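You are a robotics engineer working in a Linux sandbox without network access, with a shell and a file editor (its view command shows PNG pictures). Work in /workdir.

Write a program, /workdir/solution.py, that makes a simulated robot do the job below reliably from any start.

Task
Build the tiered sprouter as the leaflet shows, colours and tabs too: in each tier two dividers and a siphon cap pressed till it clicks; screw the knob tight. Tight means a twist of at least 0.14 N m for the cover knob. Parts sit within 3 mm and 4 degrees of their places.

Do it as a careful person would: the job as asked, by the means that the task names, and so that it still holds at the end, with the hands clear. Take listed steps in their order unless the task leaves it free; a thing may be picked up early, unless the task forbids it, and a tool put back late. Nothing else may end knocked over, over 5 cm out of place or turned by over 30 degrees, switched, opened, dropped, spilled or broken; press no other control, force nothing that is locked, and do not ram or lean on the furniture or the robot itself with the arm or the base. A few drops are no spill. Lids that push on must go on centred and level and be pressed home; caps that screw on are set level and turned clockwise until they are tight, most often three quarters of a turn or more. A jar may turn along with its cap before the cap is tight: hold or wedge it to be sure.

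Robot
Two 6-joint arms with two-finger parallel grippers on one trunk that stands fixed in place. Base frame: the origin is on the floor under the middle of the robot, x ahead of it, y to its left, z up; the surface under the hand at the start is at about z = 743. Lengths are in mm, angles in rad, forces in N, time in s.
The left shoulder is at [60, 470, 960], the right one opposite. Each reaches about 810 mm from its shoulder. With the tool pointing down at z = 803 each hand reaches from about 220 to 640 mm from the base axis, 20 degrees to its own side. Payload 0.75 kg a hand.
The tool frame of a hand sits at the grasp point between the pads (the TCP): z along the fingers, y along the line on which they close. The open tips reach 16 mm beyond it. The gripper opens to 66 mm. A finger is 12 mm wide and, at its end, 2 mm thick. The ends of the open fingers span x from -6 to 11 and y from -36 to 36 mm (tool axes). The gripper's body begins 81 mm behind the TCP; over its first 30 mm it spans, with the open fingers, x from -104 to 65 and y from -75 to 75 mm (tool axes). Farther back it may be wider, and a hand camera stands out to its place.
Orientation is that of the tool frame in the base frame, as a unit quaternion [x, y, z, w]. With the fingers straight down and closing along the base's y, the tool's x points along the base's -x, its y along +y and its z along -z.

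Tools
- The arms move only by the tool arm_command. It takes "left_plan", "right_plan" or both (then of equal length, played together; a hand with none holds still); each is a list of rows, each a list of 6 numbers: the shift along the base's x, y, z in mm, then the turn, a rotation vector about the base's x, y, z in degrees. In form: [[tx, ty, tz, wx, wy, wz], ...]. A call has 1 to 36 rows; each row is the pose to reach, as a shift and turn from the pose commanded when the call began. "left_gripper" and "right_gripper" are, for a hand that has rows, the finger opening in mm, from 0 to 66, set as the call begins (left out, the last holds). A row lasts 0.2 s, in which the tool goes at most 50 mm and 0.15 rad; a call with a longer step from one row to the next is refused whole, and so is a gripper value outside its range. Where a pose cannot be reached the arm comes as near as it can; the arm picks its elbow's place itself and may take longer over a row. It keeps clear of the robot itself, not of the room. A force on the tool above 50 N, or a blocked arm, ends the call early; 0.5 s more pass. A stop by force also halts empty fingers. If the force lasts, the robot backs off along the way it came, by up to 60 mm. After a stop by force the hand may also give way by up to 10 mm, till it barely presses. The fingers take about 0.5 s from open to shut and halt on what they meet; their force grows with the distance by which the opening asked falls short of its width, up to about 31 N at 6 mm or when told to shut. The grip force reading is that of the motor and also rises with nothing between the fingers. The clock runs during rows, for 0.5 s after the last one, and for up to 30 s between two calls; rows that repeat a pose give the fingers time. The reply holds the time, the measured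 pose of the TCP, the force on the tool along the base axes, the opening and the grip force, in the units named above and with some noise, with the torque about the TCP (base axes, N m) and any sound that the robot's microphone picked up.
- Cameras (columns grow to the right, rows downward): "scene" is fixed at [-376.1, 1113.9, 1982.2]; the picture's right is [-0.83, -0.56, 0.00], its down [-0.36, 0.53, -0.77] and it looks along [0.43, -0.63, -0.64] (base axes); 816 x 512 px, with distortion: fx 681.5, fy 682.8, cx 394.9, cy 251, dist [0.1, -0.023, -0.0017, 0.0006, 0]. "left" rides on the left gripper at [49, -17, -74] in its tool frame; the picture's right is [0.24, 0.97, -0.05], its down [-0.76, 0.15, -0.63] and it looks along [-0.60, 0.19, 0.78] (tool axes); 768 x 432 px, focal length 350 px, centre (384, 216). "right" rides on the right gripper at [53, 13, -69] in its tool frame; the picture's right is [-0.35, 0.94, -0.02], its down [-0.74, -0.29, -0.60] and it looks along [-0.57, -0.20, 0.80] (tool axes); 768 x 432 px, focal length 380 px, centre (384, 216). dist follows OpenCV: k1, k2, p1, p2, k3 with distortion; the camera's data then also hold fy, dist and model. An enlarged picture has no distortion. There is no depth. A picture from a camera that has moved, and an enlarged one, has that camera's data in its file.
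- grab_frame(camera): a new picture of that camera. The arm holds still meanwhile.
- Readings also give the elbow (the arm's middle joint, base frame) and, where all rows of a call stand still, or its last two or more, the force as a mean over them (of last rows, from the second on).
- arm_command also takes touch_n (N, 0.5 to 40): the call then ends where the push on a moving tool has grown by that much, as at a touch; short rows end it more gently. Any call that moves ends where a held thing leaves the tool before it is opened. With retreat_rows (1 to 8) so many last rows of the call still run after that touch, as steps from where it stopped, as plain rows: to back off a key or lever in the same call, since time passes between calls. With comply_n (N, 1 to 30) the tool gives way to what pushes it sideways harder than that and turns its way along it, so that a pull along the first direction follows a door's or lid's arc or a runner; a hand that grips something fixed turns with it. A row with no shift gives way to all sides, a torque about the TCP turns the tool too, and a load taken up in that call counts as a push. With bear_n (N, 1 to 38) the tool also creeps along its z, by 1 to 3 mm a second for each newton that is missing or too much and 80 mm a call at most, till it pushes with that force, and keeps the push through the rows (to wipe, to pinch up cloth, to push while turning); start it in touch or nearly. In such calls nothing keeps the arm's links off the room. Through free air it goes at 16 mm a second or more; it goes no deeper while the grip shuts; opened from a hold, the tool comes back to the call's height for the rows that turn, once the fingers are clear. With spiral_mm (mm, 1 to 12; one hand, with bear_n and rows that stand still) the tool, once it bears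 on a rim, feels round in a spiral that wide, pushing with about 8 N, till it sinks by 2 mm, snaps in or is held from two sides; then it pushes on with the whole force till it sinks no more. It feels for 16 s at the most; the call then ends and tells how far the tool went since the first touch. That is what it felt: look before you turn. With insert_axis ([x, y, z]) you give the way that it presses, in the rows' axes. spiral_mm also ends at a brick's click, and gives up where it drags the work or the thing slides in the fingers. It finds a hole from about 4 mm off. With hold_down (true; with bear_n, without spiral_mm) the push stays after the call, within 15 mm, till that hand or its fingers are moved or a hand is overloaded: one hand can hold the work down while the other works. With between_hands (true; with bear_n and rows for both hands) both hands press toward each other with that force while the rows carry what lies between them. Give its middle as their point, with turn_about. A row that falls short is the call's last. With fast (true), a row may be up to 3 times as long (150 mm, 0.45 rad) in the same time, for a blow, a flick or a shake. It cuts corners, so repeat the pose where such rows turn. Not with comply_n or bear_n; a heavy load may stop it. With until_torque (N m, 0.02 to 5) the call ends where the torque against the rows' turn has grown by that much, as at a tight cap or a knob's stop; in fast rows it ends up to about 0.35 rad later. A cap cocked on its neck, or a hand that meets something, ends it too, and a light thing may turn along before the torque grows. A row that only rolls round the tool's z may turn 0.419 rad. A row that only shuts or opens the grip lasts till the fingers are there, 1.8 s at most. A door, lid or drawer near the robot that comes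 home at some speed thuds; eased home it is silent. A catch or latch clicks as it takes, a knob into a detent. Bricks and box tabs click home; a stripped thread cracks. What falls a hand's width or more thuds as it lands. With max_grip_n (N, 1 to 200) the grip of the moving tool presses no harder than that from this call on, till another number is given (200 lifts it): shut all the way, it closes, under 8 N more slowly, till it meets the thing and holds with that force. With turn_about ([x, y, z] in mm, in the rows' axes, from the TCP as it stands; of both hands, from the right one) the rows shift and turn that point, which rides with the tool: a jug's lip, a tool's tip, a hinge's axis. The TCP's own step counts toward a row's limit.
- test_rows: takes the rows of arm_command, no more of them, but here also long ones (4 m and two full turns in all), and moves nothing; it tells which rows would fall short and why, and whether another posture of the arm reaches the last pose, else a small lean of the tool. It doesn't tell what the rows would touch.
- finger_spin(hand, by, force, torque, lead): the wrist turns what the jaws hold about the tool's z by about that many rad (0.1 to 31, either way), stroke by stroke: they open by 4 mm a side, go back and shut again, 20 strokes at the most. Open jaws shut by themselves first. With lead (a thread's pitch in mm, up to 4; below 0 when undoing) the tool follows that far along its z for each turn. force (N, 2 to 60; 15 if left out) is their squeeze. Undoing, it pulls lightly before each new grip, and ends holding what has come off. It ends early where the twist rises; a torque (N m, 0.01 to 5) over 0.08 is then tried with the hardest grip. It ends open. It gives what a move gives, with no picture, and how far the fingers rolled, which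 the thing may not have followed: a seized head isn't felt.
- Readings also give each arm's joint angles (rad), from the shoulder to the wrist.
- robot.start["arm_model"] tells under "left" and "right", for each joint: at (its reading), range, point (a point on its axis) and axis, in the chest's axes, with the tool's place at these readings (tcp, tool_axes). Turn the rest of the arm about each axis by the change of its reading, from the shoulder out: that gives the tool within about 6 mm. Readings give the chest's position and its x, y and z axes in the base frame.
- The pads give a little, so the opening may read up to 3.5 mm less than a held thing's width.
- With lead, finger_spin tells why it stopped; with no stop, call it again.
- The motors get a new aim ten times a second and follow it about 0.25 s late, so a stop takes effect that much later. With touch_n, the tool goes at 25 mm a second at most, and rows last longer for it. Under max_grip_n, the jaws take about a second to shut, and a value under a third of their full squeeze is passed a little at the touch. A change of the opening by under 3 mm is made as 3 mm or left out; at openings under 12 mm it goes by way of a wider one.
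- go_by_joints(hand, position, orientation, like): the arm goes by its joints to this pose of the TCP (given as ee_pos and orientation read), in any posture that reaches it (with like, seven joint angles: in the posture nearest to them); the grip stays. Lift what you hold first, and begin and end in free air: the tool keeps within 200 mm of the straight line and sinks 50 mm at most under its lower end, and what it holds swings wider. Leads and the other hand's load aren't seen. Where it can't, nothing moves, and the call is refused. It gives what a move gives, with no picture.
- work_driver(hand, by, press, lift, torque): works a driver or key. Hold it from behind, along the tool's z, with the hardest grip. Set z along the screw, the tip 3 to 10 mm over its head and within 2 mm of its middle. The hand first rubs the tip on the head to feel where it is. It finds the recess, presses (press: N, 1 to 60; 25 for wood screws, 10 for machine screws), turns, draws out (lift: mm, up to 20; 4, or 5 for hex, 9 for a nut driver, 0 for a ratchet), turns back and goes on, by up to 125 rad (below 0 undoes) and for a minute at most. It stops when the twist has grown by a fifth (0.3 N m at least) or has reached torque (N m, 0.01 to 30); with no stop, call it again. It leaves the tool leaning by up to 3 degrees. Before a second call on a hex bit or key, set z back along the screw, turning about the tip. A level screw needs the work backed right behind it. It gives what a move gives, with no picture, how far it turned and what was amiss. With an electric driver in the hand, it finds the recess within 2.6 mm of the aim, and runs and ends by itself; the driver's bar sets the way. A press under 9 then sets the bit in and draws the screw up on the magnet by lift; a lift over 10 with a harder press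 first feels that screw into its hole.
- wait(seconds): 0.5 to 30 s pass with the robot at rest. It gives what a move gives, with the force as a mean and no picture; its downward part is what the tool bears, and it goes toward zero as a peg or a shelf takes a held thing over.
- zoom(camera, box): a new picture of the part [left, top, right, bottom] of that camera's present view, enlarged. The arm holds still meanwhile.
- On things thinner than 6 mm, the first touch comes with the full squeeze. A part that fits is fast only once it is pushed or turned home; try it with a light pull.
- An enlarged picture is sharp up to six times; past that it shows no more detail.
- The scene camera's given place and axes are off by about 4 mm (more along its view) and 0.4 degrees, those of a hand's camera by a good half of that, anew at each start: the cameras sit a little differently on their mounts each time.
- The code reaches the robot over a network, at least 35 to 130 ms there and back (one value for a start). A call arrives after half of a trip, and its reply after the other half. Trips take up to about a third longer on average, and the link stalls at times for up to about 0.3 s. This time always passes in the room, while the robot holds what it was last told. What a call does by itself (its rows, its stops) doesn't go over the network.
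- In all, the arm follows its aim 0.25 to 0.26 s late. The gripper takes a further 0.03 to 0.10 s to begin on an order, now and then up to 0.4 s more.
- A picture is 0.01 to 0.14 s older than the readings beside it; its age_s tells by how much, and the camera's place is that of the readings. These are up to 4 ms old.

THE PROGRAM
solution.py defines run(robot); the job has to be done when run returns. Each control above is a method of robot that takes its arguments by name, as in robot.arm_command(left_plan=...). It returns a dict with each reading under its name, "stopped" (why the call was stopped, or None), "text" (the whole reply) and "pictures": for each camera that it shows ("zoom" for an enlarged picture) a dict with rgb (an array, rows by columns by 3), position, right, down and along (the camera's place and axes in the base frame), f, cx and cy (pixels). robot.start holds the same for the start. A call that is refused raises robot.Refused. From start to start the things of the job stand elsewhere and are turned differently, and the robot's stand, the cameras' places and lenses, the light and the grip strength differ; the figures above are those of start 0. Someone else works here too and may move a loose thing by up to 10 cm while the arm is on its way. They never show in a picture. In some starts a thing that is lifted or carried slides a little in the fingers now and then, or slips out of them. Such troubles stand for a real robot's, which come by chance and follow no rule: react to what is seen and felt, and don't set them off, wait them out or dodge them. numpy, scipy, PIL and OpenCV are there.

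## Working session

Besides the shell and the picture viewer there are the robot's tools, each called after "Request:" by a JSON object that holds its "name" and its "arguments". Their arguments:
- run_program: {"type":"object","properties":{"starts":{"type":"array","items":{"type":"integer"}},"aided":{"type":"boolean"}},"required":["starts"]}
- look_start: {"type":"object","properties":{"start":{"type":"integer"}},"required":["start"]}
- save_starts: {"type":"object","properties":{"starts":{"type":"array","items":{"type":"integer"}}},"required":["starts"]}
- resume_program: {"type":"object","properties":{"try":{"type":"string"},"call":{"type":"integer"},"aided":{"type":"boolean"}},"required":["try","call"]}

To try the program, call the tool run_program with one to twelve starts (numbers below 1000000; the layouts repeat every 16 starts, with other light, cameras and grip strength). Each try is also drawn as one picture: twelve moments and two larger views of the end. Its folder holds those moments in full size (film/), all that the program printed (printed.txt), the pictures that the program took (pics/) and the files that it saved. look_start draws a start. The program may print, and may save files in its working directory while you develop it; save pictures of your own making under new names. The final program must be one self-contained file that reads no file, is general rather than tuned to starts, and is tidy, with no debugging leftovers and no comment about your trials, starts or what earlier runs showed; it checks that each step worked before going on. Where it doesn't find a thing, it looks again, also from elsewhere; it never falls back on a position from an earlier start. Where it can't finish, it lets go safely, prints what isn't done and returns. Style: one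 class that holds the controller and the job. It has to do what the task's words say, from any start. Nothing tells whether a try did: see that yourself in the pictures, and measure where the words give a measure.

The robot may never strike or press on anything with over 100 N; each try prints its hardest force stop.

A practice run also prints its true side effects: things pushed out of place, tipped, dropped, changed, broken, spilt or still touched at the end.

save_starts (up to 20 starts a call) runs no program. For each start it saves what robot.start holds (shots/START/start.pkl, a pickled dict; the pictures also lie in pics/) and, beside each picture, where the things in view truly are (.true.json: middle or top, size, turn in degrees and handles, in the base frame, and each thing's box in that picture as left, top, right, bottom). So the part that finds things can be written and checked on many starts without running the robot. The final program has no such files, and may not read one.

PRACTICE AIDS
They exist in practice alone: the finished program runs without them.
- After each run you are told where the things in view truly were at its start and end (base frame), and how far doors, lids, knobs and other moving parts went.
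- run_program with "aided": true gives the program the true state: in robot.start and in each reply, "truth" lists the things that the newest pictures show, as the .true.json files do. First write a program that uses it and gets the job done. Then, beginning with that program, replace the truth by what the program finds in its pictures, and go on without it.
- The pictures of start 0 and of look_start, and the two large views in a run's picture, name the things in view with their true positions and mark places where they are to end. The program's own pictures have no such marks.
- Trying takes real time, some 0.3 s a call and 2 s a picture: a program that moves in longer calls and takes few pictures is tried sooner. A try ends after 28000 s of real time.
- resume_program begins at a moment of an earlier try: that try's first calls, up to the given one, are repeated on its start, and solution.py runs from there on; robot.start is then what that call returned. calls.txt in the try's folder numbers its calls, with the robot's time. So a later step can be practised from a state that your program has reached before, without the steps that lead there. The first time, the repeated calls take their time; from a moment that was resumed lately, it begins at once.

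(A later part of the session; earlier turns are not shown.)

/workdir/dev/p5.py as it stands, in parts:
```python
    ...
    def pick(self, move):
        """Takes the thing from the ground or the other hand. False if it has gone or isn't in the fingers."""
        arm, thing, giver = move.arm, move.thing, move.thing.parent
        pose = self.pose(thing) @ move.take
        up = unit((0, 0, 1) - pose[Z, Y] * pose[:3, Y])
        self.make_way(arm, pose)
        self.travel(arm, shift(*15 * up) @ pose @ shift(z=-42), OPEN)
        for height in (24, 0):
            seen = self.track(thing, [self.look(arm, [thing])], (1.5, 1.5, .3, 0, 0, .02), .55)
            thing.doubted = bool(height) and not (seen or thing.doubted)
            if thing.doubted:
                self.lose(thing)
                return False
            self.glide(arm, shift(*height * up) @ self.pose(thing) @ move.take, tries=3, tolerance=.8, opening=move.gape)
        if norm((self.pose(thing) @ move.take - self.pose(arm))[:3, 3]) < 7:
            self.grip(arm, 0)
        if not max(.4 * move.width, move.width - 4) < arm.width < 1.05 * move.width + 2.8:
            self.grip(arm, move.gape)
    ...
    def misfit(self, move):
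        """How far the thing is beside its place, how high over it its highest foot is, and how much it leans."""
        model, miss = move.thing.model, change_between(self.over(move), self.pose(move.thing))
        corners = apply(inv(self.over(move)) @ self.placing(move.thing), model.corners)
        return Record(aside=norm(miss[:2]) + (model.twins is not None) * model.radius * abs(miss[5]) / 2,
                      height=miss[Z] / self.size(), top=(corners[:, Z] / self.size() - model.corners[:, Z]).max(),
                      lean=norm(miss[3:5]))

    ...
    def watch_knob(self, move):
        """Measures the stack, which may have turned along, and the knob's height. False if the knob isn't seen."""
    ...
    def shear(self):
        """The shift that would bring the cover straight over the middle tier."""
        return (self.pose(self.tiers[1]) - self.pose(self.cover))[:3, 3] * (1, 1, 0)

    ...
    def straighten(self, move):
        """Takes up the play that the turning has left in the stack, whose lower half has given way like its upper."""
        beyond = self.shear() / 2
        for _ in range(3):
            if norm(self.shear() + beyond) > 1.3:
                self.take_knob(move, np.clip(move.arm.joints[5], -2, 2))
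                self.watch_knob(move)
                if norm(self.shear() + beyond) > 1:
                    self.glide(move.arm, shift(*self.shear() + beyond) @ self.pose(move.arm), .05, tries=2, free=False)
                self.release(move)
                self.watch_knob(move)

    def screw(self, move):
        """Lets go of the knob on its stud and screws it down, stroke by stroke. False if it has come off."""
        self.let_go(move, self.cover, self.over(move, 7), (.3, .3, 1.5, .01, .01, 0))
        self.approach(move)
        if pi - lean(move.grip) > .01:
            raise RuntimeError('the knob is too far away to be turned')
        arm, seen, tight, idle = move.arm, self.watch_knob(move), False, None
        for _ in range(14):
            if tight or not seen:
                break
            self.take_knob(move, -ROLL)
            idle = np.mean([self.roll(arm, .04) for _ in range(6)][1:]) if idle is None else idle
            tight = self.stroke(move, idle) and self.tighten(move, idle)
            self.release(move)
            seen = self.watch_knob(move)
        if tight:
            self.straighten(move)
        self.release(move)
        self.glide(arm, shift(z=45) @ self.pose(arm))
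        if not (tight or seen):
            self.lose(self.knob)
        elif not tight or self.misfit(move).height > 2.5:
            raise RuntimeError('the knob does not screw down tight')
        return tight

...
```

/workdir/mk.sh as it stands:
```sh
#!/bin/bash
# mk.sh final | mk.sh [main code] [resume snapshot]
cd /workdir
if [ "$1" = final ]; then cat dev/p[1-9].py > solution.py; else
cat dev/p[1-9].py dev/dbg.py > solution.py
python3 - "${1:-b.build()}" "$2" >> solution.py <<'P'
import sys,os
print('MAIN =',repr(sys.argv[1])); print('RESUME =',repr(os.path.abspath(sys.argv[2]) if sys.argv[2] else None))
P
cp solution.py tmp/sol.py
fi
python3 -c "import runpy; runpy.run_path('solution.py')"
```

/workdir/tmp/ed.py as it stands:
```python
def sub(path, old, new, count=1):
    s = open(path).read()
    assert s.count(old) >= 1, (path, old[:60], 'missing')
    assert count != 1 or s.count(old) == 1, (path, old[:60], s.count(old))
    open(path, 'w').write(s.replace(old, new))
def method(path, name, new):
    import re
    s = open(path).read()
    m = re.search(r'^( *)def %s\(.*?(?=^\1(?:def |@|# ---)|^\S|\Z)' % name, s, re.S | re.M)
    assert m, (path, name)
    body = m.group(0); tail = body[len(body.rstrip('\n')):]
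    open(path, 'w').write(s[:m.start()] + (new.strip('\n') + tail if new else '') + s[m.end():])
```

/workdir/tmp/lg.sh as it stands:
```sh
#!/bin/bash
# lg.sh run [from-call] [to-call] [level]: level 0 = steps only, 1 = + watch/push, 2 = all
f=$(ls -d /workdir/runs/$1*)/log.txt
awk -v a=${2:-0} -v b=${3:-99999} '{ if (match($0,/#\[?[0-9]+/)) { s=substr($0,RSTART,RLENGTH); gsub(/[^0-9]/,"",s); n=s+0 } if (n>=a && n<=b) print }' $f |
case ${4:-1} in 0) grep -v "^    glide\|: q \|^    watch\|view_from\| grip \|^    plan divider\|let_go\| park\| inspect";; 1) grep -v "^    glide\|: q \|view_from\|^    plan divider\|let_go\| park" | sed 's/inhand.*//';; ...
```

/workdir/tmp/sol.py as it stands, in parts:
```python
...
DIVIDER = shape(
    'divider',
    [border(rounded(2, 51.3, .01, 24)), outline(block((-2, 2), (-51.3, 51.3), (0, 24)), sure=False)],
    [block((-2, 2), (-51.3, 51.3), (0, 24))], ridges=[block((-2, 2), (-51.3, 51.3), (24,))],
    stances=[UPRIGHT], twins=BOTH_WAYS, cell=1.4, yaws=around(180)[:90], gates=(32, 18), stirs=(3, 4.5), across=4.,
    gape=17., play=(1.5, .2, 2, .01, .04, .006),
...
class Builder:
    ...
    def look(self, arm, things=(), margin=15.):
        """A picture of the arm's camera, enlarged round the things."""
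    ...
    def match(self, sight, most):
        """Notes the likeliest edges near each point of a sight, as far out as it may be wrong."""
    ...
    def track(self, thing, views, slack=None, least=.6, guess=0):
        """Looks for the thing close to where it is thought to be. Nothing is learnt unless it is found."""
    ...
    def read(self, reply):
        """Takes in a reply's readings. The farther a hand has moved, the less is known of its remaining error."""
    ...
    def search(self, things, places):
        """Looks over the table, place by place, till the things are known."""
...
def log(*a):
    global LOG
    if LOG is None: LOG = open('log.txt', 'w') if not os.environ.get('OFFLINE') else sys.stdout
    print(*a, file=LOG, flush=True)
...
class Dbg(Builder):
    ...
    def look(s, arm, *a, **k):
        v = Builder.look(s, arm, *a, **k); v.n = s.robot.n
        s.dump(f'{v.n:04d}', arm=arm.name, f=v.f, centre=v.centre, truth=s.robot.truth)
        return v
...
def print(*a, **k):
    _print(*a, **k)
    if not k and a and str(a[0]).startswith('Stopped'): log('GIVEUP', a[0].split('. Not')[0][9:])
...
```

```bash
cd /workdir; grep -E "divider" runs/054_start84/log.txt | head -14 | cut -c1-150; grep -hE "^  #\[[0-9]{1,2}\] . divider" runs/054_*/log.txt runs/049_*/log.txt | python3 -c "
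import sys,re
for l in sys.stdin:
    g=re.search(r'q (\S+) sc (\S+) sh (\S+) su (\d+).*err \[(.*?)\]',l)
    if not g: continue
    q,sc,sh,su=map(float,g.groups()[:4]); e=list(map(float,g[5].split()))
    if min(q,sc+.2)>.7 and sh>.6 and su<30 and (e[0]**2+e[1]**2)>81: print(l.strip()[:130])"
```

```text
  #[46] r divider 1: q 0.93 sc 0.83 sh 1.00 su 0 at [ 481. -418.  759.] err [ 2.   1.8 -1.5] yaw 0.3 tilt 0.0/0
  #[46] r divider 2: q 0.98 sc 1.00 sh 1.00 su 1 at [ 443. -524.  759.] err [ 1.2  1.6 -1.4] yaw 0.9 tilt 0.0/0
  #[46] r divider 3: q 0.99 sc 0.80 sh 0.76 su 0 at [ 349. -399.  759.] err [ 1.2  0.9 -1.5] yaw -0.0 tilt 0.0/0
  #[46] r divider 4: q 0.89 sc 0.76 sh 0.78 su 1 at [ 455. -479.  759.] err [-21.6   4.   -1.5] yaw 0.9 tilt 0.0/0
  #[46] r divider 5: q 0.47 sc 0.54 sh 1.00 su 0 at [ 684. -319.  759.] err [204.5 100.6  -1.4] yaw 38.7 tilt 0.0/0
  #[46] r divider 5: q 0.37 sc 0.28 sh 1.00 su 0 at [ 616. -377.  759.] err [137.3  42.6  -1.4] yaw -72.3 tilt 0.0/0
  #[46] r divider 5: q 0.31 sc 0.28 sh 1.00 su 4 at [ 618. -371.  759.] err [139.   48.9  -1.4] yaw -68.1 tilt 0.0/0
  #[46] r divider 5: q 0.29 sc 0.34 sh 1.00 su 2 at [ 689. -403.  759.] err [210.3  16.9  -1.4] yaw 30.6 tilt 0.0/0
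  #[48] r divider 5: q 0.39 sc 0.32 sh 1.00 su 0 at [ 625. -376.  759.] err [145.9  44.1  -1.5] yaw -71.6 tilt 0.0/0
  #[48] r divider 5: q 0.36 sc 0.41 sh 1.00 su 1 at [ 676. -323.  759.] err [197.3  96.6  -1.5] yaw 34.6 tilt 0.0/0
  #[48] r divider 5: q 0.35 sc 0.32 sh 1.00 su 0 at [ 674. -409.  759.] err [195.4  10.6  -1.5] yaw 23.4 tilt 0.0/0
  #[52] r divider 5: q 0.99 sc 0.86 sh 1.00 su 0 at [ 304. -441.  758.] err [ 1.   1.3 -1.6] yaw 0.4 tilt 0.0/0
  #[52] r divider 6: q 0.99 sc 0.95 sh 1.00 su 0 at [ 291. -493.  759.] err [ 0.6  0.6 -1.4] yaw -0.0 tilt 0.0/0
    plan divider 1: right cost 1.9 tilts 0 0 w 4.2 goal [365. -26. 783.] lean 0 yaw 165 cpu 0.0
#[46] r divider 4: q 0.89 sc 0.76 sh 0.78 su 1 at [ 455. -479.  759.] err [-21.6   4.   -1.5] yaw 0.9 tilt 0.0/0
#[44] r divider 1: q 1.00 sc 0.95 sh 1.00 su 0 at [ 519. -347.  762.] err [9.1 9.  0.2] yaw 0.2 tilt 0.0/0
#[44] r divider 2: q 0.97 sc 0.94 sh 1.00 su 0 at [ 522. -371.  762.] err [9.3 8.5 0.2] yaw 0.8 tilt 0.0/0
#[44] r divider 3: q 1.00 sc 0.93 sh 1.00 su 0 at [ 375. -385.  762.] err [9.3 7.1 0.2] yaw 0.5 tilt 0.0/0
#[44] r divider 4: q 0.99 sc 0.89 sh 1.00 su 0 at [ 385. -351.  762.] err [8.8 7.2 0.2] yaw 1.0 tilt 0.0/0
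#[44] r divider 5: q 0.99 sc 0.87 sh 1.00 su 0 at [ 504. -311.  762.] err [9.  7.7 0.2] yaw 0.1 tilt 0.0/0
#[48] r divider 6: q 1.00 sc 0.95 sh 1.00 su 0 at [ 382. -315.  762.] err [8.5 7.4 0.2] yaw 1.0 tilt 0.0/0
#[46] r divider 1: q 0.99 sc 0.75 sh 1.00 su 0 at [ 502. -405.  755.] err [9.2 1.3 3.4] yaw 0.2 tilt 0.0/0
#[48] r divider 5: q 0.99 sc 0.99 sh 1.00 su 0 at [ 532. -474.  755.] err [9.2 1.3 3.4] yaw 0.4 tilt 0.0/0
#[46] r divider 4: q 0.88 sc 0.76 sh 0.79 su 1 at [ 455. -479.  758.] err [-21.8   4.1  -1.9] yaw 1.0 tilt 0.1/0
#[50] r divider 1: q 1.00 sc 0.88 sh 1.00 su 0 at [ 476. -434.  760.] err [-7.2 -7.3 -1.7] yaw -0.4 tilt 0.0/0
#[50] r divider 2: q 1.00 sc 0.71 sh 1.00 su 0 at [ 515. -332.  760.] err [-6.1 -7.2 -1.6] yaw -1.3 tilt 0.0/0
#[50] r divider 3: q 0.99 sc 0.74 sh 1.00 su 0 at [ 509. -389.  760.] err [-7.5 -7.2 -1.6] yaw -0.7 tilt 0.0/0
#[50] r divider 4: q 0.84 sc 0.73 sh 1.00 su 0 at [ 331. -391.  760.] err [-7.6 -5.4 -1.6] yaw -0.7 tilt 0.0/0
#[42] r divider 2: q 1.00 sc 0.96 sh 1.00 su 2 at [ 540. -465.  763.] err [-3.7 -9.5 -0.1] yaw -0.6 tilt 0.0/0
#[44] r divider 6: q 0.86 sc 0.92 sh 0.69 su 7 at [ 519. -509.  763.] err [-5.1 -8.6 -0.2] yaw -0.3 tilt 0.0/0
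#[44] r divider 6: q 0.87 sc 0.93 sh 0.69 su 1 at [ 519. -509.  763.] err [-5.1 -8.7 -0.2] yaw -0.3 tilt 0.0/0
```

```bash
cd /workdir; cat > tmp/fl.py <<'E'
import re,glob,numpy as np,collections
D=collections.defaultdict(list)
for d in sorted(glob.glob('runs/049_*')+glob.glob('runs/054_*')+glob.glob('runs/048_*')):
    L=open(d+'/log.txt').read().split('\n')
    for i,l in enumerate(L):
        if re.match(r'#\d+ .* pick',l):
            for m in L[i+1:i+6]:
                g=re.search(r'#\[(\d+)\] . (\w+).*: q (\S+) sc (\S+) sh (\S+) su (\d+).*err \[(.*?)\]',m)
                if g: D[g[2]].append((float(g[3]),float(g[4]),d[5:8]+d[-2:],int(g[1]),round(float(np.hypot(*list(map(float,g[7].split()))[:2]))))); break
for k,v in D.items(): print(k,len(v),sorted(v)[:9])
E
python3 tmp/fl.py
```

```text
base 36 [(0.11, 0.15, '04875', 54, 68), (0.62, 0.7, '05497', 62, 6), (0.67, 0.62, '04866', 52, 3), (0.68, 0.83, '04983', 68, 8), (0.69, 0.73, '04982', 64, 3), (0.72, 0.64, '05488', 62, 10), (0.73, 0.73, '05495', 54, 5), (0.73, 0.83, '04867', 66, 8), (0.74, 0.74, '05478', 62, 3)]
green 38 [(0.06, 0.14, '05497', 98, 33), (0.24, 0.57, '04984', 84, 3), (0.3, 0.63, '05484', 87, 3), (0.44, 0.73, '04868', 123, 3), (0.5, 0.74, '04868', 114, 3), (0.62, 0.64, '04867', 98, 7), (0.66, 0.72, '04987', 84, 8), (0.7, 0.66, '04873', 75, 7), (0.7, 0.71, '05478', 91, 2)]
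divider 204 [(0.46, 0.81, '05484', 486, 21), (0.63, 0.83, '05491', 297, 6), (0.67, 0.83, '04873', 497, 6), (0.67, 0.83, '05478', 475, 6), (0.68, 0.84, '04868', 325, 3), (0.68, 0.84, '05491', 514, 4), (0.69, 0.84, '05484', 300, 2), (0.7, 0.85, '04873', 284, 6), (0.7, 0.85, '04985', 476, 9)]
siphon 261 [(0.0, 0.0, '04866', 210, 5), (0.0, 0.0, '04867', 464, 10), (0.7, 0.75, '04868', 614, 3), (0.72, 0.74, '04975', 575, 2), (0.72, 0.77, '05488', 423, 6), (0.73, 0.77, '05492', 605, 2), (0.74, 0.76, '05491', 408, 3), (0.75, 0.76, '04975', 388, 2), (0.75, 0.76, '05495', 221, 6)]
yellow 37 [(0.15, 0.18, '04870', 245, 44), (0.2, 0.23, '04986', 262, 42), (0.5, 0.57, '04875', 257, 5), (0.75, 0.63, '04868', 291, 2), (0.81, 0.66, '05484', 265, 1), (0.82, 0.84, '04987', 360, 4), (0.86, 0.87, '04866', 270, 4), (0.89, 0.7, '05478', 258, 5), (0.89, 0.78, '05494', 252, 5)]
orange 37 [(0.35, 0.49, '04870', 443, 20), (0.44, 0.68, '04867', 551, 7), (0.5, 0.66, '04867', 565, 7), (0.71, 0.73, '05496', 415, 3), (0.77, 0.52, '04986', 469, 15), (0.83, 0.67, '04865', 457, 7), (0.86, 0.8, '04869', 440, 7), (0.87, 0.72, '04981', 497, 6), (0.9, 0.71, '04980', 406, 2)]
cover 36 [(0.95, 0.98, '05493', 657, 7), (0.96, 0.99, '04986', 683, 5), (0.96, 0.99, '05490', 710, 5), (0.97, 0.99, '04866', 634, 3), (0.97, 0.99, '04868', 644, 3), (0.97, 0.99, '04870', 664, 5), (0.97, 0.99, '04874', 612, 6), (0.97, 0.99, '04979', 601, 3), (0.97, 0.99, '04982', 609, 4)]
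knob 40 [(0.6, 0.66, '05489', 670, 6), (0.78, 0.84, '04873', 643, 6), (0.81, 0.87, '04870', 713, 3), (0.82, 0.88, '04975', 634, 2), (0.85, 0.88, '04874', 648, 2), (0.85, 0.9, '04979', 633, 5), (0.87, 0.89, '04982', 642, 2), (0.87, 0.91, '05488', 658, 5), (0.88, 0.9, '05491', 639, 2)]
```

```bash
cd /workdir; for d in runs/04[789]_* runs/054_*; do grep watch_knob $d/log.txt | tail -1 | awk '{printf "%s ", $4}'; done; echo; cat > tmp/e.py <<'E'
from ed import *
sub('dev/p5.py','''            seen = self.track(thing, [self.look(arm, [thing])], (1.5, 1.5, .3, 0, 0, .02), .55)
''','''            least = .63 if height and thing.model is DIVIDER else .55
            seen = self.track(thing, [self.look(arm, [thing])], (1.5, 1.5, .3, 0, 0, .02), least)
''')
sub('dev/p5.py','''            if norm(self.shear() + beyond) > 1.3:''','''            if norm(self.shear() + beyond) > 1.1:''')
sub('dev/p5.py','''                if norm(self.shear() + beyond) > 1:''','''                if norm(self.shear() + beyond) > .9:''')
sub('dev/p5.py','''            seen = self.watch_knob(move)
        if tight:
''','''            seen = self.watch_knob(move)
            tight = tight and self.misfit(move).height < 1.2
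        if tight:
''')
sub('dev/p5.py','''        elif not tight or self.misfit(move).height > 2.5:''','''        elif not tight:''')
E
PYTHONPATH=tmp python3 tmp/e.py; rm -f runs/049_*/snap/[0-9]*.pkl; ./mk.sh
```

```text
-0.2 -0.2 -0.1 0.0 -0.1 0.1 -0.1 -0.1 -0.0 -0.5 -0.4 -0.1 -0.4 -0.2 -0.3 0.1 -0.0 -0.6 -0.3 0.0 -0.0 -0.1 -0.0 0.1 -0.5 -0.5 -0.0 0.1 0.1 -0.1 -0.1 -0.0 -0.5 -0.1 -0.2 0.1 -0.0 0.1 -0.1 -0.1 -0.3 
```

Request:
{"name": "run_program", "arguments": {"starts": [98,99,100,101,102,103,104,105,106,107,108,109], "aided": true}}

```text
start 98: the simulator could not run this start; take another

start 99: the simulator could not run this start; take another

start 100: the simulator could not run this start; take another

start 101: the simulator could not run this start; take another

start 102: the simulator could not run this start; take another

start 103: the simulator could not run this start; take another

start 104: the simulator could not run this start; take another

start 105: the simulator could not run this start; take another

start 106: the simulator could not run this start; take another

start 107: the simulator could not run this start; take another

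start 108: the simulator could not run this start; take another

start 109: the simulator could not run this start; take another
```

```bash
cd /workdir; df -h . | tail -1; free -m | head -2; ls runs | tail -4; ls -la solution.py; tail -3 solution.py | cut -c1-150; ps aux --sort=-%cpu | head -4 | cut -c1-150
```

```text
/dev/vda        252G   33G   50G  40% /
               total        used        free      shared  buff/cache   available
Mem:            3984         440        2190          13        1649        3544
055_start108
055_start109
055_start98
055_start99
-rw-r--r-- 1 agent agent 126565 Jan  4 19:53 solution.py
for n in 'survey place_base add seat thread screw stroke tighten restage raise_divider'.split(): traced(n, True)
MAIN = 'b.build()'
RESUME = None
USER       PID %CPU %MEM    VSZ   RSS TTY      STAT START   TIME COMMAND
root         1  0.6  0.3  67932 15732 ?        S<Ll 02:30   6:46 /process_api --firecracker-init --addr 0.0.0.0:2024 --max-ws-buffer-size 32768 --bloc
root     12705  0.6  0.0      0     0 ?        I    13:21   2:30 [kdamond.0]
```

Request:
{"name": "run_program", "arguments": {"starts": [130,131,132,133], "aided": true}}

```text
start 130: the program ran to its end; ended at 1486 s after 977 calls; force stops 0; side effects: none; picture: runs/056_start130/film.png
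truly, at the start (base frame, mm): sprouter base middle [470.0, -48.0, 771.0], turned -127.0 degrees; green tier middle [545.0, 202.0, 778.0], turned 89.0 degrees; bed divider middle [338.0, -382.0, 770.0], turned 85.0 degrees; bed divider middle [329.0, -436.0, 770.0], turned 83.0 degrees; yellow tier middle [389.0, 207.0, 778.0], turned 88.0 degrees; bed divider middle [333.0, -472.0, 770.0], turned -117.0 degrees; bed divider middle [466.0, -419.0, 770.0], turned 93.0 degrees; orange tier middle [491.0, -285.0, 779.0], turned 73.0 degrees; bed divider middle [479.0, -454.0, 770.0], turned 83.0 degrees; bed divider middle [464.0, -505.0, 770.0], turned 85.0 degrees; sprouter cover middle [336.0, -271.0, 774.0], turned 85.0 degrees; siphon cap middle [604.0, 308.0, 765.0], turned -30.0 degrees; siphon cap middle [591.0, 350.0, 765.0], turned -24.0 degrees; siphon cap middle [460.0, 411.0, 757.0], turned -59.0 degrees; cover knob middle [335.0, 407.0, 759.0], turned -142.0 degrees; divider board middle [417.0, -341.0, 759.0], turned -97.0 degrees
truly, at the end (base frame, mm): sprouter base middle [336.0, -26.0, 771.0], turned 177.0 degrees; green tier middle [326.0, -26.0, 808.0], turned 177.0 degrees; yellow tier middle [345.0, -26.0, 844.0], turned -3.0 degrees; orange tier middle [326.0, -25.0, 880.0], turned 176.0 degrees; sprouter cover middle [336.0, -26.0, 911.0], turned 176.0 degrees; cover knob middle [336.0, -26.0, 927.0], turned 9.0 degrees; divider board middle [416.0, -342.0, 759.0], turned -97.0 degrees; siphon board middle [475.0, 223.0, 753.0], turned -86.0 degrees
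The sprouter is built and its knob is tight.

start 131: the program ran to its end; ended at 810 s after 546 calls; force stops 0; side effects: none; picture: runs/056_start131/film.png
truly, at the start (base frame, mm): sprouter base middle [433.0, 11.0, 758.0], turned 65.0 degrees; green tier middle [473.0, -195.0, 765.0], turned 91.0 degrees; bed divider middle [503.0, -381.0, 757.0], turned 82.0 degrees; bed divider middle [508.0, -413.0, 757.0], turned 79.0 degrees; yellow tier middle [446.0, 348.0, 765.0], turned 10.0 degrees; bed divider middle [488.0, -462.0, 757.0], turned 85.0 degrees; bed divider middle [642.0, -361.0, 757.0], turned 94.0 degrees; orange tier middle [607.0, -191.0, 765.0], turned 85.0 degrees; bed divider middle [664.0, -382.0, 757.0], turned 95.0 degrees; bed divider middle [640.0, -454.0, 757.0], turned 88.0 degrees; sprouter cover middle [474.0, 196.0, 760.0], turned -162.0 degrees; siphon cap middle [563.0, 383.0, 744.0], turned 105.0 degrees; siphon cap middle [436.0, 439.0, 746.0], turned 131.0 degrees; siphon cap middle [318.0, 141.0, 752.0], turned 163.0 degrees; cover knob middle [241.0, 388.0, 749.0], turned 70.0 degrees; siphon board middle [395.0, 263.0, 740.0], turned 11.0 degrees
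truly, at the end (base frame, mm): sprouter base middle [362.0, 18.0, 758.0], turned -1.0 degrees; green tier middle [371.0, 19.0, 794.0], turned -1.0 degrees; bed divider middle [387.0, 19.0, 830.0], turned 179.0 degrees; yellow tier middle [353.0, 20.0, 830.0], turned 179.0 degrees; bed divider middle [336.0, 20.0, 866.0], turned 180.0 degrees; orange tier middle [371.0, 20.0, 866.0], turned 0.0 degrees; bed divider middle [387.0, 21.0, 866.0], turned 180.0 degrees; bed divider middle [337.0, 21.0, 830.0], turned 180.0 degrees; sprouter cover middle [474.0, 196.0, 760.0], turned -162.0 degrees; siphon cap middle [310.0, 21.0, 830.0], turned 117.0 degrees; siphon cap middle [436.0, 439.0, 746.0], turned 131.0 degrees; cover knob middle [241.0, 388.0, 749.0], turned 70.0 degrees; siphon board middle [395.0, 263.0, 740.0], turned 11.0 degrees; divider board middle [561.0, -298.0, 746.0], turned -86.0 degrees
Stopped: the siphon cap 1 cannot be reached. Not fitted: cover, siphon cap 1, knob.

start 132: the program ran to its end; ended at 1271 s after 846 calls; force stops 0; side effects: none; picture: runs/056_start132/film.png
truly, at the start (base frame, mm): sprouter base middle [423.0, -43.0, 761.0], turned 167.0 degrees; green tier middle [517.0, -303.0, 769.0], turned 79.0 degrees; bed divider middle [348.0, -400.0, 760.0], turned 88.0 degrees; bed divider middle [303.0, -442.0, 760.0], turned 75.0 degrees; yellow tier middle [359.0, -287.0, 769.0], turned 79.0 degrees; bed divider middle [290.0, -494.0, 760.0], turned 78.0 degrees; bed divider middle [479.0, -420.0, 760.0], turned -111.0 degrees; orange tier middle [410.0, 179.0, 768.0], turned 99.0 degrees; bed divider middle [477.0, -483.0, 760.0], turned -96.0 degrees; bed divider middle [442.0, -526.0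, 760.0], turned 75.0 degrees; sprouter cover middle [559.0, 150.0, 764.0], turned 86.0 degrees; siphon cap middle [553.0, 273.0, 756.0], turned -116.0 degrees; siphon cap middle [582.0, 337.0, 756.0], turned -117.0 degrees; siphon cap middle [347.0, 399.0, 748.0], turned 175.0 degrees; cover knob middle [417.0, 380.0, 751.0], turned 3.0 degrees; divider board middle [412.0, -362.0, 749.0], turned -105.0 degrees
truly, at the end (base frame, mm): sprouter base middle [340.0, -22.0, 761.0], turned 165.0 degrees; green tier middle [330.0, -20.0, 798.0], turned 165.0 degrees; yellow tier middle [348.0, -25.0, 834.0], turned -15.0 degrees; orange tier middle [330.0, -19.0, 869.0], turned 164.0 degrees; sprouter cover middle [339.0, -22.0, 900.0], turned -17.0 degrees; cover knob middle [339.0, -22.0, 916.0], turned 0.0 degrees; divider board middle [412.0, -362.0, 749.0], turned -105.0 degrees; siphon board middle [493.0, 210.0, 743.0], turned -96.0 degrees
The sprouter is built and its knob is tight.

start 133: the program ran to its end; ended at 1434 s after 905 calls; force stops 0; side effects: none; picture: runs/056_start133/film.png
truly, at the start (base frame, mm): sprouter base middle [417.0, 42.0, 763.0], turned -160.0 degrees; green tier middle [525.0, -186.0, 770.0], turned 85.0 degrees; bed divider middle [358.0, -306.0, 762.0], turned 86.0 degrees; bed divider middle [383.0, -342.0, 762.0], turned 83.0 degrees; yellow tier middle [405.0, 244.0, 771.0], turned -103.0 degrees; bed divider middle [339.0, -386.0, 762.0], turned -116.0 degrees; bed divider middle [521.0, -325.0, 762.0], turned 86.0 degrees; orange tier middle [386.0, -204.0, 770.0], turned -100.0 degrees; bed divider middle [516.0, -382.0, 762.0], turned -117.0 degrees; bed divider middle [483.0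, -427.0, 762.0], turned 83.0 degrees; sprouter cover middle [546.0, 252.0, 766.0], turned 72.0 degrees; siphon cap middle [656.0, 403.0, 750.0], turned 12.0 degrees; siphon cap middle [657.0, 447.0, 750.0], turned -161.0 degrees; siphon cap middle [388.0, 375.0, 758.0], turned -83.0 degrees; cover knob middle [363.0, 449.0, 760.0], turned 88.0 degrees; divider board middle [449.0, -266.0, 751.0], turned -100.0 degrees
truly, at the end (base frame, mm): sprouter base middle [371.0, 45.0, 763.0], turned 166.0 degrees; green tier middle [362.0, 45.0, 799.0], turned 165.0 degrees; yellow tier middle [380.0, 40.0, 834.0], turned -15.0 degrees; orange tier middle [362.0, 45.0, 869.0], turned 164.0 degrees; sprouter cover middle [371.0, 42.0, 900.0], turned -16.0 degrees; cover knob middle [371.0, 42.0, 915.0], turned 7.0 degrees; divider board middle [449.0, -266.0, 751.0], turned -100.0 degrees; siphon board middle [473.0, 308.0, 746.0], turned -91.0 degrees
The sprouter is built and its knob is tight.
```

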